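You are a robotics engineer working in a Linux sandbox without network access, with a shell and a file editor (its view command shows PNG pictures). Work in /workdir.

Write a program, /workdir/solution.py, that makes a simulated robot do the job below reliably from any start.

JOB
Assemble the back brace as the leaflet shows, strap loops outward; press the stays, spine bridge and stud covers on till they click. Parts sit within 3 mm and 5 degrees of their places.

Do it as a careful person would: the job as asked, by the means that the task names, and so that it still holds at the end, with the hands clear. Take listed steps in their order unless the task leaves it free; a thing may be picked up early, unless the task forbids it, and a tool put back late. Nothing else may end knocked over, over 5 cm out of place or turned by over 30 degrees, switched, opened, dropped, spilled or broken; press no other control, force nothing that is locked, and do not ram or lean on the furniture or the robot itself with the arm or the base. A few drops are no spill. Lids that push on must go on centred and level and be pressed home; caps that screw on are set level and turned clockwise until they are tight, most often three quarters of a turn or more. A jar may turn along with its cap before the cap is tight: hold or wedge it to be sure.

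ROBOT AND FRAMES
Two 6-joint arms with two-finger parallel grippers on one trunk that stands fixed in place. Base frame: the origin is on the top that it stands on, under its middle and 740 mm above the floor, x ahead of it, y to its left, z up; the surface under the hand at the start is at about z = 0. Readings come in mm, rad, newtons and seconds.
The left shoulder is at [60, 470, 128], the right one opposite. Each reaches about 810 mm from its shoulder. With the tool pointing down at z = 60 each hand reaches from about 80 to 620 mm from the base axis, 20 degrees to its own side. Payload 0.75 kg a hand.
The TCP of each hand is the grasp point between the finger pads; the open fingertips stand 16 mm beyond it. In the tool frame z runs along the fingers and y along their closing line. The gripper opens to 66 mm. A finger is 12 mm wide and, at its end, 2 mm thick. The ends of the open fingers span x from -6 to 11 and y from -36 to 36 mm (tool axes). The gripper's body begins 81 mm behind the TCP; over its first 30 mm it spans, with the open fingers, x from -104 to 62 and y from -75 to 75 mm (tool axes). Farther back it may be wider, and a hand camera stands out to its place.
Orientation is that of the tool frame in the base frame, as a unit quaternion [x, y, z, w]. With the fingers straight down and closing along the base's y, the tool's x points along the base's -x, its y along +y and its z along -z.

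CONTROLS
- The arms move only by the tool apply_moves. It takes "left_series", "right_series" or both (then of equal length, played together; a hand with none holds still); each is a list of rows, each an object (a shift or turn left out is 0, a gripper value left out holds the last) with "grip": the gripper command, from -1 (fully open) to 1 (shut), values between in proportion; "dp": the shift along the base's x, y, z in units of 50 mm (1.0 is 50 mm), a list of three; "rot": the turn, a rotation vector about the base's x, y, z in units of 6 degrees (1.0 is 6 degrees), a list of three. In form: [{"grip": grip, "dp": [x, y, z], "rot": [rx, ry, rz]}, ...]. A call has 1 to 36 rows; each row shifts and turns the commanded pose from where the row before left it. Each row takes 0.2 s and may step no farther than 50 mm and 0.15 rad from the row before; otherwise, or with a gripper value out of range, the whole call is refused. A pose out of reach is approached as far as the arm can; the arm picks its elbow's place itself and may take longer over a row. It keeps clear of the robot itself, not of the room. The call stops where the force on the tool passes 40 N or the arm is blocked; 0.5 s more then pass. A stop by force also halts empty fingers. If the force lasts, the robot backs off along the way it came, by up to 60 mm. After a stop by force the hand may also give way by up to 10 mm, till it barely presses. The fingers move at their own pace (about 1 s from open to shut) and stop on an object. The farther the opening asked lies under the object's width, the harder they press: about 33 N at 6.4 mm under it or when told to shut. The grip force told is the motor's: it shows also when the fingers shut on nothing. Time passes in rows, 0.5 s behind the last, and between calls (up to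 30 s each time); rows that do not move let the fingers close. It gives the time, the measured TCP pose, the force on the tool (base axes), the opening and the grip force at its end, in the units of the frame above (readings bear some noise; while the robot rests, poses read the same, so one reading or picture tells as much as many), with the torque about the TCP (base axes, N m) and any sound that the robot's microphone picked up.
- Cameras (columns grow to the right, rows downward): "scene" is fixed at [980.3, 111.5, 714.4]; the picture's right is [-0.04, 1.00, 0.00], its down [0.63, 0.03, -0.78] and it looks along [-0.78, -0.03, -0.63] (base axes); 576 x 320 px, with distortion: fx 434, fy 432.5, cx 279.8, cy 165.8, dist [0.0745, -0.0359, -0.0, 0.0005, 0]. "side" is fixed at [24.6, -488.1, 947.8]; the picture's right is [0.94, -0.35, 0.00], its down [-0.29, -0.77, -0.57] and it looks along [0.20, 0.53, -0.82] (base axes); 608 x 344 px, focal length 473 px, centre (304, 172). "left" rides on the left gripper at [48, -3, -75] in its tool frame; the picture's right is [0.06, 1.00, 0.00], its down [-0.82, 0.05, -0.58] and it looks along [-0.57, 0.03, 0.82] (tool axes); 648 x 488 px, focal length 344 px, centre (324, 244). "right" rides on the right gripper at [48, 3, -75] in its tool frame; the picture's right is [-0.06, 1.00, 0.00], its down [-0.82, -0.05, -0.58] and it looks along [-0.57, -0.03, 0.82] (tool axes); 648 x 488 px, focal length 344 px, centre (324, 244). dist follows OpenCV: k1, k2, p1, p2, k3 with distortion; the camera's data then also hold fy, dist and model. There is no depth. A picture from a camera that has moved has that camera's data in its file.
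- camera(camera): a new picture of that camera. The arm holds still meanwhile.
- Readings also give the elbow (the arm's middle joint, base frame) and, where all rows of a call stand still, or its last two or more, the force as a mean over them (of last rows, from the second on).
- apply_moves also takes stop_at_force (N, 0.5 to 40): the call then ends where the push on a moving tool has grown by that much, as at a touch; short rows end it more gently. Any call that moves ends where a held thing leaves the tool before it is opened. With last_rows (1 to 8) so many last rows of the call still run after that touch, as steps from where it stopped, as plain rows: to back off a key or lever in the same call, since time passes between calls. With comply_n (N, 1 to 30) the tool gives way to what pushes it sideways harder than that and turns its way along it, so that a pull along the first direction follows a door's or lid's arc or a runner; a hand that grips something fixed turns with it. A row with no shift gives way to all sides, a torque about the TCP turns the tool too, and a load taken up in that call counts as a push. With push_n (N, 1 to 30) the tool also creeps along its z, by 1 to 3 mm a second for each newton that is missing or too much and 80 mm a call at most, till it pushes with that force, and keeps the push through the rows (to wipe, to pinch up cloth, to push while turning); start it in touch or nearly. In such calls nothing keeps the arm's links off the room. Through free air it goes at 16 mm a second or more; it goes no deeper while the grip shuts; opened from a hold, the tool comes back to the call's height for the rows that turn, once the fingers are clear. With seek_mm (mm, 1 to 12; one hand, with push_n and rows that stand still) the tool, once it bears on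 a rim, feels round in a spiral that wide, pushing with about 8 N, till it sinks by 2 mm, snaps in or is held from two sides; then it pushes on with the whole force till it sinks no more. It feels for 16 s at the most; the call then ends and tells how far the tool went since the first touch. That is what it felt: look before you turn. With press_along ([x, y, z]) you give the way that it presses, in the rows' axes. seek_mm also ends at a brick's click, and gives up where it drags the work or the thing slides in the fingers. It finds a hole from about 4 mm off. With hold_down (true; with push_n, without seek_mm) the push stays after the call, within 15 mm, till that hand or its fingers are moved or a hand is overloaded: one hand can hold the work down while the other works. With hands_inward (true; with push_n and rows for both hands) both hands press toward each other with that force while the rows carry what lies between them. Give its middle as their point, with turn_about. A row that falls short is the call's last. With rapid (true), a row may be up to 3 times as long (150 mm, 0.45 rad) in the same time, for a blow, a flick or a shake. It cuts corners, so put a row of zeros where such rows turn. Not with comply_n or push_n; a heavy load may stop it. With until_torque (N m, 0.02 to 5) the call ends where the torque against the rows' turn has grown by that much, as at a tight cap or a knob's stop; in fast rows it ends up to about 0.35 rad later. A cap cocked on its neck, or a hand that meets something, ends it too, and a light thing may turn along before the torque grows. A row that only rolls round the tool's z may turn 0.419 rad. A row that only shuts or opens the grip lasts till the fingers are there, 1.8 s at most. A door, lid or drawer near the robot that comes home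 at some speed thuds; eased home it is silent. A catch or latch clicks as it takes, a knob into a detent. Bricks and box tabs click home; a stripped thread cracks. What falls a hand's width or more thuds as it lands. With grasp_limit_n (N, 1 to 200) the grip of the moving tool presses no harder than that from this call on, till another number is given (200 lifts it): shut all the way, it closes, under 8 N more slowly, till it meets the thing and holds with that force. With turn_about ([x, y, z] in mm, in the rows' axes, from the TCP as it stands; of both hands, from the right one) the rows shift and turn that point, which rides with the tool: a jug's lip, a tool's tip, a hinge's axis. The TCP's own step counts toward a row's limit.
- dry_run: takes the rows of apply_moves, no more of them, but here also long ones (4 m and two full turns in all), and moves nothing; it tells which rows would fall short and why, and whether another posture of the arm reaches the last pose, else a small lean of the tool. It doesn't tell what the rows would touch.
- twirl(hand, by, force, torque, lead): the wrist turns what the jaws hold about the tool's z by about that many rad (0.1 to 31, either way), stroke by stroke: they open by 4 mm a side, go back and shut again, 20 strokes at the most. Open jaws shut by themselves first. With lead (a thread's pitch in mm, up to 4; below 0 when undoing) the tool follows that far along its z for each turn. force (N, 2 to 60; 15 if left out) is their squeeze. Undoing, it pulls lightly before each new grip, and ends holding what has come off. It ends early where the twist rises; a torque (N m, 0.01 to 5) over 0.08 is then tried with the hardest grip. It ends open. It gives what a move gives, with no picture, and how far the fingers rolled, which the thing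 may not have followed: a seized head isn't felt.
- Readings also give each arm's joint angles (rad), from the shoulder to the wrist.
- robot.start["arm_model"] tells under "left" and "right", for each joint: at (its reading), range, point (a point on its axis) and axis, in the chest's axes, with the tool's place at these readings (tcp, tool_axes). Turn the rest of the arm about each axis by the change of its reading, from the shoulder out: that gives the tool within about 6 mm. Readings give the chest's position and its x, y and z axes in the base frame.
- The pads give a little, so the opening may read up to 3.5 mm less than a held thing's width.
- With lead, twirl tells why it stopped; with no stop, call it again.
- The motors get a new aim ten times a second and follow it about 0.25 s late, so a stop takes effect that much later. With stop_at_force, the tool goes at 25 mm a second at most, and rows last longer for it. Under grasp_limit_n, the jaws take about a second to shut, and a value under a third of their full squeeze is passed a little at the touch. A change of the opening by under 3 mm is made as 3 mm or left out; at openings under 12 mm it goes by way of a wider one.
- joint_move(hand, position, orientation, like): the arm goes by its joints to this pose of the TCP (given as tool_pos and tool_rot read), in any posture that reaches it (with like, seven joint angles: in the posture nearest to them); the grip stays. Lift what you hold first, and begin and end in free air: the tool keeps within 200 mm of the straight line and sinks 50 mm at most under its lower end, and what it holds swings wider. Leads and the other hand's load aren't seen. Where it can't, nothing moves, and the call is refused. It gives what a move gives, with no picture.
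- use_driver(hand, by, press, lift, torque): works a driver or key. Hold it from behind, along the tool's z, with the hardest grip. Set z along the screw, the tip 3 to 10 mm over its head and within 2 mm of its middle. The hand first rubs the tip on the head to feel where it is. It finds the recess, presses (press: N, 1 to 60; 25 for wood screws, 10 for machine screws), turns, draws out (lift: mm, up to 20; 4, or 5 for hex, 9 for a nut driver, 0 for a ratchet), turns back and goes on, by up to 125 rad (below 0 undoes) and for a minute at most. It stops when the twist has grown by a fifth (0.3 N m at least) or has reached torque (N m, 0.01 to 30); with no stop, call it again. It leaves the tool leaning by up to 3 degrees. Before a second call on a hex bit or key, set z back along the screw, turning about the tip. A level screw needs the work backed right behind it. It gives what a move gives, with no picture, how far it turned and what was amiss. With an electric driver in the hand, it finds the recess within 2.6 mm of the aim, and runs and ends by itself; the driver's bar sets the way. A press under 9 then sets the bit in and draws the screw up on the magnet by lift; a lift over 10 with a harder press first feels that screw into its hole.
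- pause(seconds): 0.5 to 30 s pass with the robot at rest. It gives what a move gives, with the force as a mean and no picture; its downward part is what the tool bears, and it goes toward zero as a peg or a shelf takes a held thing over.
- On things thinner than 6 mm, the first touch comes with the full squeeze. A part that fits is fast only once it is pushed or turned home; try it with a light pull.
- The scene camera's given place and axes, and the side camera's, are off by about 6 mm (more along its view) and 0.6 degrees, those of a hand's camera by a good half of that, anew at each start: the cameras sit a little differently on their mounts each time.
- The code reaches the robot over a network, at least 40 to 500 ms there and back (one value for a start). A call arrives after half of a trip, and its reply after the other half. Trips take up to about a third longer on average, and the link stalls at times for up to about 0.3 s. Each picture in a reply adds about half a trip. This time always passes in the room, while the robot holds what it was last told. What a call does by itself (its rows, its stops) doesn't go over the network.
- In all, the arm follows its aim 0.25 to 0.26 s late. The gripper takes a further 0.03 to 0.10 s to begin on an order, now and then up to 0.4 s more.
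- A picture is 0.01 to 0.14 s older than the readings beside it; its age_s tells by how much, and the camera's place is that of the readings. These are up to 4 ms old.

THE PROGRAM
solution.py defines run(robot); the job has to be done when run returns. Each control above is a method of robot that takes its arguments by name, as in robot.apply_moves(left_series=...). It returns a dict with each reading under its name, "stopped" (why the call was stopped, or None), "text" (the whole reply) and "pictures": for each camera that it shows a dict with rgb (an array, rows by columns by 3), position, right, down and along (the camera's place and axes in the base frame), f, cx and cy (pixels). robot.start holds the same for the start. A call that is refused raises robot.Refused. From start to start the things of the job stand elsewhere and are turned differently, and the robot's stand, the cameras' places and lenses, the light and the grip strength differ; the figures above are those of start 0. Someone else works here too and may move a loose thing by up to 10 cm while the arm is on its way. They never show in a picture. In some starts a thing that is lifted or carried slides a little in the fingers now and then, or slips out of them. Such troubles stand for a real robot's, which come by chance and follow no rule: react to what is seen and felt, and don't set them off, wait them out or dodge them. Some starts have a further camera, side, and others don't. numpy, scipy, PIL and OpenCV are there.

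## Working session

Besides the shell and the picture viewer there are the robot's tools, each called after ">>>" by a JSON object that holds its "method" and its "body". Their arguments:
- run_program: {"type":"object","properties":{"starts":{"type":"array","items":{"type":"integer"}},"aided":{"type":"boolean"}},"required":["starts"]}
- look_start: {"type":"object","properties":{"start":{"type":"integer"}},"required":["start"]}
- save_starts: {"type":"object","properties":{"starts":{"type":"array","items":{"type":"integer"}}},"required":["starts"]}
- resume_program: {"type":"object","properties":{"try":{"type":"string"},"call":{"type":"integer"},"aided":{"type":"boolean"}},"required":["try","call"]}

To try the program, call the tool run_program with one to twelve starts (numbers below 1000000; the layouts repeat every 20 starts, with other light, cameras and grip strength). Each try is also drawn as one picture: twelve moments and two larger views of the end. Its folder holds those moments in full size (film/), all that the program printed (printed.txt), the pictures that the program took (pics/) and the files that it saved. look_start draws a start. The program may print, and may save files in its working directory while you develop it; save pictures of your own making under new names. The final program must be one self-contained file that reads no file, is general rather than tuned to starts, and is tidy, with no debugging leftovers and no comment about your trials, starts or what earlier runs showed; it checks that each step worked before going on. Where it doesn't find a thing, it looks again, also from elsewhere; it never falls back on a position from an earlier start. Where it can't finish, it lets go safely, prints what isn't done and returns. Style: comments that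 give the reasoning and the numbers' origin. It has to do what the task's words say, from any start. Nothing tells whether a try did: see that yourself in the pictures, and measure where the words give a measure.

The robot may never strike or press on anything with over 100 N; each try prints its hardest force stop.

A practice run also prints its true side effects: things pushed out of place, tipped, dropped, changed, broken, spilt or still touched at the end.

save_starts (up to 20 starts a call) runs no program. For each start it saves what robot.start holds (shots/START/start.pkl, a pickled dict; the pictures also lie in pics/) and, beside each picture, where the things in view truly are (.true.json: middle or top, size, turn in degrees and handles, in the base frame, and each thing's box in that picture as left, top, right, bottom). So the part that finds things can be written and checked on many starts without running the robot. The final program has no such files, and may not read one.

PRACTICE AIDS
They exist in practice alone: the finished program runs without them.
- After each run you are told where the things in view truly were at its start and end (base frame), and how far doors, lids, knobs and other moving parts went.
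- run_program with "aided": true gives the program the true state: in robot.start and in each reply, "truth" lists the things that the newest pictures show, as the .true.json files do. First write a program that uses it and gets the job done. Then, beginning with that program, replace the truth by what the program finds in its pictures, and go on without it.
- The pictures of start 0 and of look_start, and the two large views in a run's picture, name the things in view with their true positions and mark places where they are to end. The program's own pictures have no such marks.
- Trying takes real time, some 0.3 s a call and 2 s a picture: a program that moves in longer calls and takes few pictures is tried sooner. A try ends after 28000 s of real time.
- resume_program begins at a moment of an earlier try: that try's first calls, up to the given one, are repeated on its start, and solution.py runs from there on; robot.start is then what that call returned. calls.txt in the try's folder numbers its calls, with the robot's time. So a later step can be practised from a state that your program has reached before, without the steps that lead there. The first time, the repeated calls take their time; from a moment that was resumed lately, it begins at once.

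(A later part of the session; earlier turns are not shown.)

```bash
cd /workdir && cat src/0_head.py src/a_math.py src/b_shape.py src/c_parts.py
```

```text
"""Assembles the back brace as its leaflet shows: four stays, the spine bridge, two pulley carriers
with their strap loops outward, six pulleys, two pulley covers and four stud covers.

The guides take in misses of little more than a millimetre, while the arms' readings are out by
several mm and degrees.  So each arm first learns its errors from hand-camera views of the panel,
and all work is then done in the panel's frame.  The table is surveyed, and each part is looked at
again before it is gripped, in the fingers together with its place, and after it has been let go.
A part that has to click counts as fitted only when the click has been heard.  Whatever goes wrong
leads to a fresh survey and another try.
"""

import contextlib
import copy
import itertools

import cv2
import numpy as np
from scipy.linalg import block_diag
from scipy.optimize import linprog
from scipy.spatial import ConvexHull
from scipy.spatial.transform import Rotation

# ----------------------------------------------------------------------------------------------
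# Poses.  Lengths are in mm and angles in rad; a pose is a 4 x 4 matrix.
# ----------------------------------------------------------------------------------------------

X, Y, Z = np.eye(3)
DEG = np.pi / 180


def unit(v):
    v = np.asarray(v, float)
    return v / np.maximum(np.linalg.norm(v, axis=-1, keepdims=True), 1e-12)


def wrap(angle, period=2 * np.pi):
    return (angle + period / 2) % period - period / 2


def rot(vector):
    return cv2.Rodrigues(np.asarray(vector, float))[0]


def rotvec(matrix):
    return Rotation.from_matrix(matrix).as_rotvec()


def pose(position=(0, 0, 0), axes=None):
    T = np.eye(4)
    T[:3, 3] = position
    if axes is not None:
        T[:3, :3] = axes
    return T


def level(x, y, z, yaw=0.0):
    return pose((x, y, z), rot(Z * yaw))


def inv(T):
    return pose(-T[:3, :3].T @ T[:3, 3], T[:3, :3].T)


def apply(T, points):
    return np.asarray(points, float) @ T[:3, :3].T + T[:3, 3]


def nudged(T, step):
    """T shifted by step[:3] and turned about its own origin by step[3:], in the outer axes."""
    return pose(T[:3, 3] + step[:3], rot(step[3:]) @ T[:3, :3])


def gap(T, start):
    """The step for which nudged(start, step) is T."""
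    return np.r_[T[:3, 3] - start[:3, 3], rotvec(T[:3, :3] @ start[:3, :3].T)]


def raised(T, height):
    return pose(T[:3, 3] + Z * height, T[:3, :3])


def yaw_of(T):
    return np.arctan2(T[1, 0], T[0, 0])


def tilt_of(T):
    return np.arccos(np.clip(T[2, 2], -1, 1))


def spread(*sigmas):
    """Covariance of a step from three standard deviations in mm and three in degrees."""
    return np.diag((np.array(sigmas, float) * [1, 1, 1, DEG, DEG, DEG]) ** 2)


# ----------------------------------------------------------------------------------------------
# Shapes: edges to match against pictures, and convex solids that hide what lies behind them.
# ----------------------------------------------------------------------------------------------

# An edge is sought where a mix of red, green and blue falls from its inside to its outside.
# EITHER stands for a change of brightness in either direction.
UNSEEN, BRIGHT, DARK, PURPLE, ORANGE, WHITE, GREY, EITHER = range(-1, 7)
MIXES = np.array([[0.33, 0.34, 0.33], [-0.33, -0.34, -0.33], [0.35, -1.0, 0.55],
                  [1.0, -0.6, -0.5], [0.0, 0.2, 0.8], [-0.9, 0.0, 0.9], [0.33, 0.34, 0.33]], np.float32)
EDGE_PITCH = 1.5  # mm between the points taken along an edge


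def circle(radius, x=0.0, y=0.0, corners=24):
    angles = np.arange(corners) * 2 * np.pi / corners
    radius = radius / np.cos(np.pi / corners)  # puts the middles of the sides on the circle
    return np.c_[x + radius * np.cos(angles), y + radius * np.sin(angles)]


def rectangle(x0, x1, y0, y1):
    return np.array([[x0, y0], [x1, y0], [x1, y1], [x0, y1]], float)


def rounded(corners, radii, steps=4):
    """A convex outline with its corners rounded."""
    corners = np.asarray(corners, float)
    points = []
    for i, radius in enumerate(radii):
        a, b = unit(corners[i - 1] - corners[i]), unit(corners[(i + 1) % len(radii)] - corners[i])
        if not radius:
            points.append(corners[i])
            continue
        centre = corners[i] + unit(a + b) * radius / np.sin(np.arccos(a @ b) / 2)
        first = np.arctan2(a[0], -a[1])
        for angle in first + np.linspace(0, np.pi - np.arccos(a @ b), steps + 1):
            points.append(centre + radius * np.array([np.cos(angle), np.sin(angle)]))
    return np.array(points)


class Shape:
    """Outlines run anticlockwise seen from above; z = 0 is the underside."""

    def __init__(self):
        self.rows = []
        self.solids = []
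        self.corners = []

    def edge(self, a, b, face, other, outward, mix, crease=UNSEEN):
        """An edge between two faces.  It shows as part of the contour where just one of them faces
        the camera, and where both do only if a mix for such a crease is given."""
        count = max(1, int(np.linalg.norm(b - a) / EDGE_PITCH + 0.37))
        share = (np.arange(count) + 0.5)[:, None] / count
        rest = np.r_[unit(b - a), face, other, outward, mix, crease]
        self.rows.append(np.c_[a + share * (b - a), np.tile(rest, (count, 1))])

    def solid(self, points):
        planes = ConvexHull(points).equations
        self.solids.append(planes[np.unique(planes.round(3), axis=0, return_index=True)[1]])
        self.corners.append(np.asarray(points, float))

    def loft(self, rings, mix, crease=UNSEEN, upright=True, foot=True):
        """A solid through rings of (height, outline), from the bottom up.  upright and foot tell
        whether the edges between the rings, and those of the lowest ring, can be seen."""
        rings = [np.c_[outline, np.full(len(outline), z)] for z, outline in rings]
        self.solid(np.vstack(rings))
        if mix is None:
            return
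        count = len(rings[0])
        along = np.roll(rings[0], -1, 0) - rings[0]
        outward = unit(np.cross(along, Z))
        sides = [unit(np.cross(along, high - low)) for low, high in zip(rings, rings[1:])]
        faces = [np.tile(-Z, (count, 1))] + sides + [np.tile(Z, (count, 1))]
        for k, ring in enumerate(rings):
            for i in range(count):
                if foot or k:
                    self.edge(ring[i], ring[(i + 1) % count], faces[k + 1][i], faces[k][i], outward[i],
                              mix, crease if k == len(sides) else UNSEEN)
                if upright and k < len(sides):
                    self.edge(ring[i], rings[k + 1][i], sides[k][i - 1], sides[k][i],
                              unit(outward[i - 1] + outward[i]), mix)

    def prism(self, outline, low, high, mix, **options):
        self.loft([(low, outline), (high, outline)], mix, **options)

    def rim(self, outline, z, mix, crease=None, hole=False):
        """The border of an upper face, or of a hole in one."""
        ring = np.c_[outline, np.full(len(outline), z)]
        for a, b in zip(ring, np.roll(ring, -1, 0)):
            outward = unit(np.cross(b - a, Z)) * (-1 if hole else 1)
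            self.edge(a, b, Z, outward, outward, mix, mix if crease is None else crease)

    def finish(self, swell=0.02):
        """Drops the edges along which one solid merely joins another.  By about `swell` all edges may
        seem to lie farther out or in, as the light falls on their roundings; a fit solves for that
        too, or it would take it for a change of distance."""
        self.swell = swell
        self.hull = np.vstack(self.corners + [np.zeros((0, 3))])
        rows = np.vstack(self.rows)
        keep = np.ones(len(rows), bool)
        for planes in self.solids:
            here = (rows[:, :3] @ planes[:, :3].T + planes[:, 3]).max(1)
            beyond = ((rows[:, :3] + 0.3 * rows[:, 12:15]) @ planes[:, :3].T + planes[:, 3]).max(1)
            on_side = (np.abs(rows[:, :3] @ planes[:, :3].T + planes[:, 3])
                       + 9 * (np.abs(planes[:, 2]) > 0.9)).min(1) < 0.05
            keep &= ~((beyond < 0.01) & (on_side | (here < -0.05)))
        rows = rows[keep]
        self.point, self.along, self.face, self.other, self.outward = np.split(rows[:, :15], 5, 1)
        self.mix, self.crease = rows[:, 15:].astype(int).T
        return self

    def tipped(self, turn):
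        """Its pose when it is tipped by that rotation vector, with its middle over the origin, on the ground."""
        T = pose(axes=rot(turn)) @ pose(-Z * self.hull[:, 2].max() / 2)
        return raised(T, -apply(T, self.hull)[:, 2].min())

    def turned(self, turn):
        shape, T = copy.copy(self), self.tipped(turn)
        shape.point, shape.hull = apply(T, self.point), apply(T, self.hull)
        shape.along, shape.face, shape.other, shape.outward = (
            vectors @ T[:3, :3].T for vectors in (self.along, self.face, self.other, self.outward))
        shape.corners = [apply(T, corners) for corners in self.corners]
        shape.solids = [planes @ inv(T) for planes in self.solids]
        return shape


# ----------------------------------------------------------------------------------------------
# The kit.  Sizes were measured in close pictures of the hand cameras.  The world frame has its
# origin on the table under the panel's post, with x along the spine toward the panel's longer end.
# ----------------------------------------------------------------------------------------------

BOARD_TOP, RAIL_TOP, PANEL_TOP = 9.0, 17.0, 13.0
BEVEL = 0.45  # by so much the edges that are seen lie inside the faces that touch
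BOARD = rectangle(-195, 125, -392, 392)
STUD_X, STUD_Y, STUD_HEIGHT = 60.0, 90.0, 26.0
POST_HEIGHT, POCKET_HEIGHT = 17.0, 5.5
PIN_X, PIN_TOP = 31.0, 14.2
STAY_HEIGHT, CARRIER_HEIGHT, COVER_HEIGHT = 8.0, 5.0, 14.0
VENTS = np.array([[16.0 * i, y] for y in (-32, 32) for i in range(-3, 4)])
# A tumbled part is taken at a lean one way and set down at a lean the other way.  The camera stays
# 15 mm off the table at 50 degrees, the housing on the other side at 35; the part falls the last 5.
TURNING = ((0, 50 * DEG), (np.pi, -35 * DEG))  # yaw and pitch
QUARTER = 85 * DEG
POCKETS = {168: 16.0, 128: 48.0}  # a stay's length, and how far off the spine it belongs


def mirrored(half, radii):
    return rounded(half + [(x, -y) for x, y in half[::-1]], radii + radii[::-1])


PANEL_OUTLINE = mirrored([(-98, -39.5), (-82, -112), (78, -112), (112.4, -33.7)], [30, 16, 16, 30])


def panel_shape():
    shape = Shape()
    shape.rim(PANEL_OUTLINE, PANEL_TOP - BEVEL, GREY, crease=BRIGHT)
    for x, y in VENTS:
        shape.rim(circle(2.83, x, y, 12), PANEL_TOP - BEVEL, WHITE, hole=True)
    for x, y in itertools.product((-STUD_X, STUD_X), (-STUD_Y, STUD_Y)):
        shape.prism(circle(4, x, y, 12), PANEL_TOP, PANEL_TOP + STUD_HEIGHT, None)
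    shape.prism(rectangle(-4, 4, -4, 4), PANEL_TOP, PANEL_TOP + POST_HEIGHT, None)
    return shape.finish()


def jig_shape():
    """What else a finger could land on: the board, its rails and stops, the panel and its pockets."""
    shape = Shape()
    shape.prism(BOARD, 0, BOARD_TOP, None)
    shape.prism(PANEL_OUTLINE, 0, PANEL_TOP, None)
    for side in (-1, 1):
        for x in (25 - 45, 25 + 45) if side > 0 else (25 - 58, 25 + 58):
            shape.prism(rectangle(x - 4, x + 4, side * 146, side * 380), 0, RAIL_TOP, None)
        shape.prism(rectangle(-175, -135, side * 34, side * 42), 0, RAIL_TOP, None)
        shape.prism(rectangle(7 + side * 105, 7 + side * 114, -25, 25), 0, PANEL_TOP + 1, None)
        for x in (-50, 45):
            shape.prism(rectangle(x - 13, x + 13, side * 112, side * 121), 0, PANEL_TOP + 1, None)
        for (length, y), end in itertools.product(POCKETS.items(), (-1, 1)):
            for start, left, right in ((-14, -10, -8), (-14, 8, 10), (1, -10, 10)):
                wall = rectangle(end * (length / 2 + start), end * (length / 2 + 3), side * y + left, side * y + right)
                shape.prism(wall, 0, PANEL_TOP + POCKET_HEIGHT, None)
    return shape


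def stay_shape(length, width=14.0, height=STAY_HEIGHT):
    """A white bar with its edges rounded by 1.8 mm; its lit top ends halfway round them."""
    def outline(inset):
        return rectangle(inset - length / 2, length / 2 - inset, inset - width / 2, width / 2 - inset)

    shape = Shape()
    rings = [(height - 1.8 * (1 - np.sin(a)), outline(1.8 * (1 - np.cos(a)))) for a in np.linspace(0, np.pi / 2, 4)]
    shape.loft([(0, outline(0))] + rings, WHITE, upright=False, foot=False)
    shape.rim(outline(0.4), height - 0.6, UNSEEN, crease=BRIGHT)
    return shape.finish(swell=0.3)


def bridge_shape():
    shape = Shape()
    shape.prism(mirrored([(-57.9, -11.9), (-4.2, -17.9), (4.2, -17.9), (57.9, -11.9)], [6, 0, 0, 6]),
                BEVEL, 9 - BEVEL, PURPLE)
    shape.rim(rectangle(-4.4, 4.4, -4.4, 4.4), 9 - BEVEL, BRIGHT, hole=True)
    return shape.finish(swell=0.1)


def carrier_shape():
    """The strap loop is on the +y side."""
    shape, top = Shape(), CARRIER_HEIGHT - 0.3
    shape.prism(rectangle(-72.9, 72.9, -17.85, 17.85), BEVEL, top, DARK, crease=BRIGHT)
    shape.prism(rectangle(-26, 26, 28.05, 33.9), 1.05, 4.3, DARK)
    for end in (-1, 1):
        shape.rim(circle(4.5, end * STUD_X, 0, 16), top, EITHER, crease=BRIGHT, hole=True)
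        shape.prism(rectangle(*sorted((end * 26, end * 31.9)), 17.85, 33.9), 1.05, 4.3, DARK)
    for x in (-PIN_X, 0, PIN_X):
        shape.prism(circle(2.9, x, 0, 12), top, PIN_TOP - 1, None)
        shape.rim(circle(2.3, x, 0, 12), PIN_TOP - 0.1, BRIGHT)
    return shape.finish(swell=0.1)


def pulley_shape():
    """Two thin flanges with the groove between them."""
    shape = Shape()
    for z in (0, 7.1):
        shape.prism(circle(11, corners=32), z, z + 0.8, ORANGE, upright=False)
    shape.prism(circle(8.5), 0.1, 7.8, None)
    shape.rim(circle(3.76, corners=16), 7.9, BRIGHT, hole=True)
    return shape.finish(swell=0.1)


def cover_shape():
    """A roof over the pulleys between two blocks."""
    shape, top = Shape(), COVER_HEIGHT - BEVEL
    shape.prism(rectangle(-47, 47, -17.8, 17.8), 10.25, top, PURPLE)
    for end in (-1, 1):
        shape.prism(rectangle(*sorted((end * 47, end * 72.8)), -17.8, 17.8), BEVEL, top, PURPLE)
        shape.rim(circle(4.5, end * STUD_X, 0, 16), top, BRIGHT, hole=True)
    return shape.finish(swell=0.1)


def cap_shape(upside_down=False):
    shape, rings = Shape(), [(0.2, 8.9), (9.1, 8.9), (11.25, 7)]
    if upside_down:
        rings = [(11.5 - z, radius) for z, radius in rings[::-1]]
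        shape.rim(circle(4.5, corners=16), rings[-1][0], BRIGHT, hole=True)
    shape.loft([(z, circle(radius, corners=32)) for z, radius in rings], DARK, crease=EITHER)
    return shape.finish(swell=0.1)


class Kind:
    """A part in one of the ways in which it can lie.

    size: length, width and height of the plain body.  tint: its colour.  turns: how often it looks
    the same in a full turn (0 if round).  grips: where the fingers may take it, as x and the width
    there.  depths: how far above its underside the fingertips may be, the best first.  entry: how
    far above its place it first meets pocket, post, stud or pin."""

    def __init__(self, name, shape, size, tint, turns, grips, depths, entry=0.0, clicks=False):
        self.name, self.shape, self.size, self.tint, self.turns = name, shape, size, tint, turns
        self.grips, self.depths, self.entry, self.clicks = grips, depths, entry, clicks
        self.axis = None if turns else Z  # about which it is round
        self.upright, self.stances = self, [self]  # the stances are those that differ in shape
        self.turned, self.release, self.flipped = None, None, None

    def tumbled(self, shape, size, turns, grips, depths, release):
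        """The same part lying otherwise.  Set down in the pose `release`, it comes to lie at the
        origin as this kind does."""
        kind = Kind(self.name, shape, size, self.tint, turns, grips, depths)
        kind.upright, kind.stances, kind.turned, kind.release = self.upright, self.stances, self, release
        if shape is not self.shape:
            self.stances.append(kind)
        return kind

    def add_quarter_turn(self, shape, size, turns, depths):
        """A round part that a quarter turn about y makes lie as this kind does."""
        kind = self.tumbled(shape, size, turns, self.grips, depths, shape.tipped(Y * QUARTER))
        kind.axis = X if turns else Z
        return kind

    def add_on_edge(self, shape):
        """A long part that stands on a narrow side.  Leaning by over 30 degrees, it falls flat."""
        length, width, height = self.size
        release = pose(Y * width / 3) @ shape.tipped(X * 42 * DEG)
        self.tumbled(shape, (length, height, width), 2, [(x, height) for x, _ in self.grips], (width - 5.5,), release)

    def add_upside_down(self, shape, grips, depth):
        """A long part that is taken by the last of the grips, stood on its far end and laid over."""
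        length, width, _ = self.size
        release = pose(-X * length / 2) @ shape.tipped(Y * QUARTER)
        self.flipped = self.tumbled(shape, (length, width, shape.hull[:, 2].max()), self.turns, grips, (depth,), release)

    def spun_like(self, T, like):
        """T, and for a round part spun about its axis till it is nearest to the other pose."""
        if self.axis is None:
            return T
        spin, middle = rotvec(T[:3, :3].T @ like[:3, :3]) @ self.axis, pose(Z * self.size[2] / 2)
        return T @ middle @ pose(axes=rot(self.axis * spin)) @ inv(middle)

    def alike(self, T):
        """The poses in which it looks as it does at T."""
        T, count = self.spun_like(T, level(0, 0, 0, yaw_of(T))), self.turns or 24
        return [T @ level(0, 0, 0, 2 * np.pi * i / count) for i in range(count)]

    def misfit(self, T, place):
        """How far the worst corner of the underside lies beside and above where it belongs."""
        off = inv(place) @ T
        off = off @ level(0, 0, 0, wrap(yaw_of(off), 2 * np.pi / self.turns) - yaw_of(off) if self.turns else -yaw_of(off))
        corners = np.c_[rectangle(-0.5, 0.5, -0.5, 0.5) * self.size[:2], np.zeros(4)]
        shifts = apply(off, corners) - corners
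        return np.hypot(*shifts[:, :2].T).max(), shifts[:, 2].max()


def grips_along(offsets, width):
    return [(x, width) for offset in offsets for x in {offset, -offset}]


PANEL, JIG = panel_shape(), jig_shape()
LONG_STAY = Kind("long stay", stay_shape(168), (168, 14, 8), WHITE, 2, grips_along((0, 22, 36, 48, 60, 72), 14), (2.5, 4.8), POCKET_HEIGHT, True)
SHORT_STAY = Kind("short stay", stay_shape(128), (128, 14, 8), WHITE, 2, grips_along((0, 15, 30, 42, 54), 14), (2.5, 4.8), POCKET_HEIGHT, True)
BRIDGE = Kind("spine bridge", bridge_shape(), (115, 31, 9), PURPLE, 2, [(0, 36)] + grips_along((30,), 31), (2.5, 5.5), POST_HEIGHT - STAY_HEIGHT, True)
CARRIER = Kind("pulley carrier", carrier_shape(), (146, 36, CARRIER_HEIGHT), DARK, 1, grips_along((42, 50, 63), 36), (-1.0, 1.5), STUD_HEIGHT)
PULLEY = Kind("pulley", pulley_shape(), (22, 22, 8), ORANGE, 0, [(0, 22)], (2.0, 4.0), PIN_TOP - CARRIER_HEIGHT)
COVER = Kind("pulley cover", cover_shape(), (146, 36, COVER_HEIGHT), PURPLE, 2, grips_along((0, 25, 53, 65), 36), (5.0, 8.5), STUD_HEIGHT - CARRIER_HEIGHT)
CAP = Kind("stud cover", cap_shape(), (18, 18, 11.5), DARK, 0, [(0, 18)], (3.0, 6.0), STUD_HEIGHT - CARRIER_HEIGHT - COVER_HEIGHT, True)

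# Parts do not always lie as they go on, least of all after a fall.
CAP_ON_SIDE = CAP.add_quarter_turn(cap_shape(upside_down=True).turned(Y * 90 * DEG), (11.5, 18, 18), 1, (3.5, 7.5))
CAP_ON_SIDE.add_quarter_turn(cap_shape(upside_down=True), CAP.size, 0, (2.0, 6.0))
PULLEY.add_quarter_turn(PULLEY.shape.turned(Y * 90 * DEG), (8, 22, 22), 2, (6.0, 9.5))
for stay in (LONG_STAY, SHORT_STAY):
    stay.add_on_edge(stay_shape(stay.size[0], STAY_HEIGHT, 14))
    stay.add_upside_down(stay.shape, stay.grips + [(16 - stay.size[0] / 2, 14)], 1.5)
BRIDGE.add_upside_down(BRIDGE.shape, BRIDGE.grips + [(-40, 29)], 1.5)
CARRIER.add_upside_down(CARRIER.shape.turned(Y * np.pi), CARRIER.grips + [(-57, 36)], 6.0)
COVER.add_upside_down(COVER.shape.turned(Y * np.pi), [(57, 36), (-57, 36)], 3.0)

# The leaflet's steps in their order.  Each part lies on the one before.  A carrier's loop points away from the spine.
SIDES = (1, -1)
STEPS = ([(LONG_STAY, level(0, side * POCKETS[168], PANEL_TOP)) for side in SIDES]
         + [(SHORT_STAY, level(0, side * POCKETS[128], PANEL_TOP)) for side in SIDES]
         + [(BRIDGE, level(0, 0, PANEL_TOP + STAY_HEIGHT, np.pi / 2))]
         + [(CARRIER, level(0, side * STUD_Y, PANEL_TOP, (1 - side) * np.pi / 2)) for side in SIDES]
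         + [(PULLEY, level(x, side * STUD_Y, PANEL_TOP + CARRIER_HEIGHT)) for side in SIDES for x in (PIN_X, 0, -PIN_X)]
         + [(COVER, level(0, side * STUD_Y, PANEL_TOP + CARRIER_HEIGHT)) for side in SIDES]
         + [(CAP, level(x, side * STUD_Y, PANEL_TOP + CARRIER_HEIGHT + COVER_HEIGHT)) for side in SIDES for x in (STUD_X, -STUD_X)])


class Part:
    def __init__(self, kind, T):
        self.kind, self.pose = kind, T
        self.plain = False  # whether it was last seen without the inlay that a stay has on top

    @property
    def body(self):
        return self.kind.shape, self.pose

    @property
    def top(self):
        return self.pose[2, 3] + self.kind.size[2]
```

```bash
cd /workdir && cat src/d_view.py src/e_fingers.py src/g_room.py
```

```text
# ----------------------------------------------------------------------------------------------
# Pictures: projecting shapes, and fitting their poses to the edges that are seen.
# ----------------------------------------------------------------------------------------------

class View:
    """A picture of a hand camera with the camera's pose."""

    def __init__(self, picture, camera):
        self.rgb = picture["rgb"]
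        self.smooth = cv2.GaussianBlur(self.rgb.astype(np.float32), (0, 0), 0.7)
        self.size = np.array(self.rgb.shape[1::-1])
        self.f = picture["f"]
        self.centre = np.array([picture["cx"], picture["cy"]]) - 0.5  # pixel centres are whole numbers
        self.camera = camera
        self.free = np.ones(self.rgb.shape[:2], bool)  # where the hand itself hides nothing

    def project(self, points, camera=None):
        local = apply(inv(self.camera if camera is None else camera), points)
        return local[..., :2] / np.maximum(local[..., 2:], 1.0) * self.f + self.centre

    def rays(self, pixels):
        flat = (np.asarray(pixels, float) - self.centre) / self.f
        return np.concatenate([flat, np.ones_like(flat[..., :1])], -1) @ self.camera[:3, :3].T

    def on_plane(self, pixels, z):
        rays = self.rays(pixels)
        return self.camera[:3, 3] + rays * (z - self.camera[2, 3]) / np.minimum(rays[..., 2:], -1e-3)

    def shows(self, pixels, margin=3):
        inside = ((pixels > margin) & (pixels < self.size - 1 - margin)).all(-1)
        at = np.clip(np.rint(pixels), 0, self.size - 1).astype(int)
        return inside & self.free[at[..., 1], at[..., 0]]

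    def colours(self, pixels):
        pixels = np.asarray(pixels, np.float32)
        flat = pixels.reshape(-1, pixels.shape[-2], 2)
        values = cv2.remap(self.smooth, flat, None, cv2.INTER_LINEAR, borderMode=cv2.BORDER_REPLICATE)
        return values.reshape(pixels.shape[:-1] + (3,))


def hidden(points, eye, shape, T, margin=0.0):
    """Which points lie behind the shape at pose T, taken wider by the margin."""
    points, eye = apply(inv(T), points), apply(inv(T), eye)
    result = np.zeros(len(points), bool)
    for planes in shape.solids:
        offset = planes[:, 3] - margin * np.hypot(planes[:, 0], planes[:, 1])
        first = planes[:, :3] @ eye + offset
        rate = (points - eye) @ planes[:, :3].T
        with np.errstate(divide="ignore", invalid="ignore"):
            crossing = -first / rate
        enter = np.where(rate < 0, crossing, 0).max(1)
        leave = np.where(rate >= 0, crossing, 1).min(1)
        result |= enter < np.minimum(leave, 1)
    return result


class Edges:
    """The points on the edges of a shape at pose T that a view should show."""

    def __init__(self, view, shape, T, others=(), camera=None):
        self.camera, self.f = view.camera if camera is None else camera, view.f
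        eye = self.camera[:3, 3]
        sight = unit(apply(inv(T), eye) - shape.point)
        face, other = (sight * shape.face).sum(1), (sight * shape.other).sum(1)
        # A crease counts only where the face below it is seen broadly enough to tell the two apart.
        crease = (face > 0) & (other > np.where(shape.crease == shape.mix, 0, 0.2)) & (shape.crease != UNSEEN)
        point, along, outward = apply(T, shape.point), shape.along @ T[:3, :3].T, shape.outward @ T[:3, :3].T
        pixel = view.project(point, self.camera)
        keep = crease | ((face * other < 0) & (shape.mix != UNSEEN))
        keep &= view.shows(pixel) & ((point - eye) @ self.camera[:3, 2] > 20)
        probe = point + 0.4 * outward + 0.3 * T[:3, 2]
        for body, margin in [((shape, T), 0)] + [(body, 1.2) for body in others]:
            if keep.any():
                keep[keep] = ~hidden(probe[keep], eye, *body, margin)
        normal = unit((view.project(point + 0.1 * along, self.camera) - pixel)[:, ::-1] * [1, -1])
        normal *= np.sign((normal * (view.project(point + 0.1 * outward, self.camera) - pixel)).sum(1))[:, None]
        # Points that crowd into the same few pixels would only repeat one another.
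        index, mix = np.flatnonzero(keep), np.where(crease, shape.crease, shape.mix)
        index = np.sort(index[np.unique(np.c_[np.floor(pixel / 3), np.rint(normal * 1.2), mix][index], axis=0, return_index=True)[1]])
        self.point, self.pixel, self.normal, self.mix = point[index], pixel[index], normal[index], mix[index]

    def __len__(self):
        return len(self.point)

    def search(self, view, reach):
        """How steeply each point's mix falls at each whole pixel within reach along its normal."""
        steps = np.arange(-reach - 1, reach + 2)
        line = self.pixel[:, None] + steps[:, None] * self.normal[:, None]
        tangent = (self.normal[:, ::-1] * [1, -1])[:, None]
        colours = sum(view.colours(line + side * tangent) for side in (-1.0, 0.0, 1.0)) / 3
        values = (colours * MIXES[self.mix][:, None]).sum(-1)
        slope = (values[:, :-2] - values[:, 2:]) / 2
        slope = np.where((self.mix == EITHER)[:, None], np.abs(slope), slope)
        self.steps = steps[1:-1]
        self.slope = np.where(view.shows(line[:, 1:-1], 0), slope, 0)
        # Peaks, placed between the pixels by a parabola.
        before, at, after = self.slope[:, :-2], self.slope[:, 1:-1], self.slope[:, 2:]
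        peak = (at >= before) & (at > after) & (at > 1.5) & (before != 0) & (after != 0)
        self.peak_at = self.steps[1:-1] + 0.5 * (before - after) / np.minimum(before - 2 * at + after, -1e-6)
        self.peak_height = np.where(peak, at, 0)

    def match(self, shift, width):
        """The likeliest peak for each point if it is expected `shift` pixels out: miss and weight."""
        miss = self.peak_at - shift[:, None]
        score = self.peak_height ** 0.7 * np.exp(-0.5 * (miss / (1.5 * width + 0.5)) ** 2)
        rows, best = np.arange(len(self)), score.argmax(1)
        height = self.peak_height[rows, best]
        miss = np.where(height > 0, miss[rows, best], 99.0)
        return miss, height ** 2 / (height ** 2 + 25) / (1 + (miss / width) ** 2) ** 2

    def rates(self, pivot):
        """Pixels along the normals for each mm and rad of a step about the pivot, and each mm of swell."""
        local = apply(inv(self.camera), self.point)
        depth = local[:, 2:]
        pull = np.c_[self.normal, -(self.normal * local[:, :2]).sum(1, keepdims=True) / depth] * self.f / depth
        pull = pull @ self.camera[:3, :3].T
        return np.c_[pull, np.cross(self.point - pivot, pull), self.f / depth]


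class Fit:
    """The pose of a shape that suits both the views and what was known before: a guess with its
    covariance.  others are the bodies, (shape, pose) each, that may hide it."""

    NOISE = 0.7  # px; edges are found to 0.15 px, but neighbouring points share their errors

    def __init__(self, views, shape, guess, covariance, others=()):
        self.pose, self.covariance = guess, covariance
        self.count, self.seen, self.support, self.weakest, self.balance = 0, 0, 0.0, 0.0, -np.inf
        prior = block_diag(np.linalg.inv(covariance), shape.swell ** -2)
        step = np.zeros(7)
        for number, widths in enumerate(((4, 3, 2), (2, 1.3, 1), (1, 0.7, 0.6, 0.6))):
            sets = [(view, Edges(view, shape, self.pose, others)) for view in views]
            sets = [(view, edges) for view, edges in sets if len(edges)]
            if not sets:
                return
            rates = [edges.rates(self.pose[:3, 3]) for _, edges in sets]
            blur = np.sqrt(max(((J[:, :6] @ covariance) * J[:, :6]).sum(1).mean() for J in rates))
            for view, edges in sets:
                edges.search(view, int(np.clip(3.5 * blur + 4, 6, 60)) if number == 0 else 6)
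            here, J = np.r_[gap(self.pose, guess), 0], np.vstack(rates)
            step[:6] = self.scan(sets, rates, covariance) if number == 0 and blur > 1 else 0
            for width in widths:
                matches = [edges.match(rate @ step, width * min(1, blur / 2 + 0.5) if width > 1 else width)
                           for (_, edges), rate in zip(sets, rates)]
                miss, weight = (np.concatenate(column) for column in zip(*matches))
                scaled = J.T * weight / max(self.NOISE, width / 2) ** 2
                step += np.linalg.solve(scaled @ J + prior, scaled @ miss - prior @ (here + step))
            self.pose = nudged(self.pose, step[:6])
        self.covariance = np.linalg.inv(scaled @ J + prior)[:6, :6]
        self.information = np.linalg.inv(self.covariance) - prior[:6, :6]
        self.sets, self.miss, self.weight, self.swell = sets, miss, weight, step[6]  #DEBUG
        met = np.abs(miss) < 1.2
        self.count, self.seen, self.support = len(met), int(met.sum()), met.mean()
        # Points met closely less the others; unlike the support, this does not favour a plainer shape.
        self.balance = (2 / (1 + miss ** 4) - 1).sum()
        # A bar's long sides say nothing of a shift along it, so the support is also taken for the
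        # one direction in which it is least.  The two misses that weigh most are put down to chance.
        rest = J[np.argsort((J @ np.linalg.inv(J.T @ J + prior) * J).sum(1) * ~met)[:-2]]
        self.weakest = np.linalg.eigvals(np.linalg.solve(rest.T @ rest + prior, J[met].T @ J[met] + prior)).real.min()

    @property
    def good(self):
        """Things that are there meet 0.75 to 1 of their edge points, chance meets up to 0.4."""
        return self.support > 0.5 and self.weakest > 0.25 and self.seen > 12

    @property
    def quality(self):
        return (self.support + self.weakest) / 2

    def scan(self, sets, rates, covariance):
        """Tries steps all over the range of doubt, so that the fit starts at the right edges."""
        J = np.vstack(rates)[:, :6]
        root = np.linalg.cholesky(covariance)
        _, gain, axes = np.linalg.svd(J @ root / np.sqrt(len(J)), full_matrices=False)
        basis = root @ axes.T  # one standard deviation each; they move the edges by `gain` pixels
        random = np.random.default_rng(0)
        best, radius = np.zeros((1, len(gain))), np.full(len(gain), 1.3)
        for blur in np.geomspace(max(1.2, gain[0] / 4), 1.2, 3):
            trials = np.repeat(best, 1500 // len(best), 0)
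            trials = np.vstack([best, trials + random.normal(size=trials.shape) * radius])
            score = -0.004 * len(J) * (trials ** 2).sum(1)
            for (_, edges), rate in zip(sets, rates):
                near = np.exp(-0.5 * ((edges.steps[:, None, None] - edges.peak_at) / blur) ** 2)
                table = (near * edges.peak_height / (edges.peak_height + 8)).max(2)
                at = np.rint(trials @ (rate[:, :6] @ basis).T).astype(int) - edges.steps[0]
                score += table[np.clip(at, 0, len(table) - 1), np.arange(len(edges))].sum(1)
            best = trials[np.argsort(-score)[:10]]
            radius = np.minimum(radius * 0.7, blur / np.maximum(gain, 1e-6))
        return basis @ best[0]


# ----------------------------------------------------------------------------------------------
# The fingers in the hand camera's picture.
# ----------------------------------------------------------------------------------------------

# A finger's contour as its camera sees it: tool x, distance outside half the opening, tool z.  It
# runs down the back of the finger, across the tip and up the pad (measured by the parallax between
# several openings; the tip is 16 mm beyond the TCP, as the robot's data say).
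FINGER = np.array([[19.5, 26.2, -39.6], [8.55, 1.8, 16], [8.6, 0.05, 16], [-1.2, 0, 15.8], [-18, 4.6, -29.6]])
# The round root of the finger, which fills the sides of the picture when the jaws are nearly shut.
FINGER_ROOT = np.array([[29, 8, -49.3], [29, 60, -49.3], [10, 60, -62], [10, 8, -62]])
TIP = np.array([3.7, 0, 16])  # middle between the two fingertips, in the tool frame


def finger_points(points, opening, side):
    return (points + Y * opening / 2) * [1, side, 1]


def finger_shape(opening):
    shape = Shape()
    for side in (-1, 1):
        line = finger_points(FINGER, opening, side)
        for a, b, outward in zip(line, line[1:], (X, X, -side * Y, -side * Y)):
            shape.edge(a, b, -Z, Z, outward, DARK)
    return shape.finish()


def free_of_fingers(view, mount, opening):
    """The pixels that the fingers leave free; mount is the camera's pose in the tool frame."""
    covered = np.zeros(view.free.shape, np.uint8)
    for side in (-1, 1):
        line = view.project(finger_points(FINGER, opening, side), mount)
        back, pad = (line[i] + 1500 * unit(line[i] - line[j]) for i, j in ((0, 1), (4, 3)))
        root = view.project(finger_points(FINGER_ROOT, opening, side), mount)
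        for outline in (np.vstack([back, line, pad, [pad + [side * 2000, 0]]]), root):
            cv2.fillPoly(covered, [np.rint(outline).astype(np.int32)], 1)
    return cv2.dilate(covered, np.ones((7, 7), np.uint8)) == 0


# ----------------------------------------------------------------------------------------------
# Room for the hand: a map of heights, one cell to the mm.
# ----------------------------------------------------------------------------------------------

MAP_CORNER, MAP_CELLS = np.array([-520, -680]), np.array([800, 1360])
BASKET_HEIGHT = 101.0  # triangulated, as is the leaflet's lean of 30 degrees
LEAFLET_LEAN = 30 * DEG
MAST = ((47, 50), (34, 150), (22, 900))  # radius and height of its foot, clamp and pole
ARM_FOOT = ((108, 15), (72, 170))


def cells(points):
    at = np.clip(np.rint(points[..., :2]).astype(int) - MAP_CORNER, 0, MAP_CELLS - 1)
    return at[..., 0], at[..., 1]


def columns(shape, T):
    """For each solid of a body, the whole mm that it covers: x, y, lowest and highest z."""
    for planes, corners in zip(shape.solids, shape.corners):
        corners = apply(T, corners)
        spans = (np.arange(np.floor(low), high + 1) for low, high in zip(corners.min(0)[:2], corners.max(0)))
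        flat = np.stack(np.meshgrid(*spans), -1).reshape(-1, 2)
        normals = planes[:, :3] @ T[:3, :3].T
        rise = np.where(np.abs(normals[:, 2]) < 1e-6, 1e-6, normals[:, 2])
        z = (normals @ T[:3, 3] - planes[:, 3] - flat @ normals[:, :2].T + 1e-3) / rise
        low, high = z[:, rise < 0].max(1), z[:, rise > 0].min(1)
        yield np.c_[flat, low, high][high > low]


def stamped(heights, bodies):
    heights = heights.copy()
    for body in bodies:
        for block in columns(*body):
            heights[cells(block)] = np.maximum(heights[cells(block)], block[:, 3])
    return heights


def underside(kind, pitch=2):
    blocks = np.vstack(list(columns(kind.shape, np.eye(4))))
    points = blocks[(blocks[:, :2] % pitch == 0).all(1), :3]
    return points - Z * points[:, 2].min()


def resting(kind, x, y, yaw, heights):
    """The pose in which the part lies as low as the things under it allow."""
    points = apply(level(0, 0, 0, yaw), underside(kind))
    lift = heights[cells(points + [x, y, 0])] - points[:, 2]
    # The pull toward level settles a part whose middle lies just over an edge.
    z, *slopes = linprog([1, 0.3, 0.3, 0.3, 0.3], -np.c_[np.ones(len(points)), points[:, :2], -points[:, :2]], -lift).x
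    up = unit([slopes[2] - slopes[0], slopes[3] - slopes[1], 1])
    return pose((x, y, z), rot(unit(np.cross(Z, up)) * np.arccos(up[2])) @ rot(Z * yaw))


def drum(x, y, radius, height):
    shape = Shape()
    shape.prism(circle(radius, x, y), 0, height, None)
    return shape


def tall_things(base, shoulders, basket):
    """Heights of the robot's mast and feet, the basket and the leaflet.  The strip behind the board
    is kept clear as if the leaflet stood all along it."""
    shapes = [drum(*apply(base, centre)[:2], *size) for centre, sizes in
              [((0, 0, 0), MAST)] + [(shoulder, ARM_FOOT) for shoulder in shoulders] for size in sizes]
    if basket is not None:
        shapes.append(Shape())
        shapes[-1].prism(basket, 0, BASKET_HEIGHT, None)
    behind = np.arange(MAP_CELLS[0]) + MAP_CORNER[0] - BOARD[:, 0].max() - 2
    leaflet = np.repeat(np.maximum(behind / np.tan(LEAFLET_LEAN), 0)[:, None], MAP_CELLS[1], 1)
    return stamped(leaflet.astype(np.float32), [(shape, np.eye(4)) for shape in shapes])


def hand_points():
    """Points on one finger (y counts from its pad) and on the rest of the hand, in the tool frame.
    Measured in the other hand's pictures; they agree with the spans in the robot's data."""
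    finger = []
    for z in np.r_[16:-10:-2, -10:-74:-6]:
        front, back, outside = (np.interp(-z, [-16, 40, 52, 73], values) for values in
                                ([-1.2, -25, -31, -26], [8.6, 22, 29, 26], [1.8, 27, 28, 28]))
        finger += [(x, y, z) for x in np.linspace(front, back, int((back - front) / 4) + 2)
                   for y in np.linspace(0, outside, int(outside / 6) + 2)]
    body = []
    boxes = (((-33, 28), (-77, 77), (-100, -73)),  # the fingers' rail
             ((25, 62), (-15, 15), (-95, -70)),  # camera
             ((-106, -30), (-38, 38), (-133, -90)),  # the housing in front
             ((-38, 25), (-45, 45), (-220, -100)))  # wrist
    for box in boxes:
        grid = np.stack(np.meshgrid(*(np.linspace(a, b, (b - a) // 9 + 2) for a, b in box)), -1).reshape(-1, 3)
        body.append(grid[np.isin(grid[:, 0], box[0]) | np.isin(grid[:, 1], box[1]) | (grid[:, 2] == box[2][1])])
    return np.array(finger), np.vstack(body)


FINGER_POINTS, BODY_POINTS = hand_points()


def hand_at(opening):
    return np.vstack([finger_points(FINGER_POINTS, opening, side) for side in (-1, 1)] + [BODY_POINTS])


class Room:
    MARGINS = (1.5, 3.0, 5.0)  # mm to the side; the first is three times the arm's usual miss

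    def __init__(self, heights):
        self.heights = heights
        x, y = np.mgrid[-5:6, -5:6]
        self.widened = [cv2.dilate(heights, (np.hypot(x, y) <= margin).astype(np.uint8)) for margin in self.MARGINS]

    def margin(self, points, above=0.6):
        """The widest of the margins that the points keep, or 0.  The map has no overhangs, so the
        way straight up from there is as free."""
        at = cells(points)
        free = [margin for margin, heights in zip(self.MARGINS, self.widened) if (points[:, 2] - heights[at]).min() > above]
        return max(free, default=0)
```

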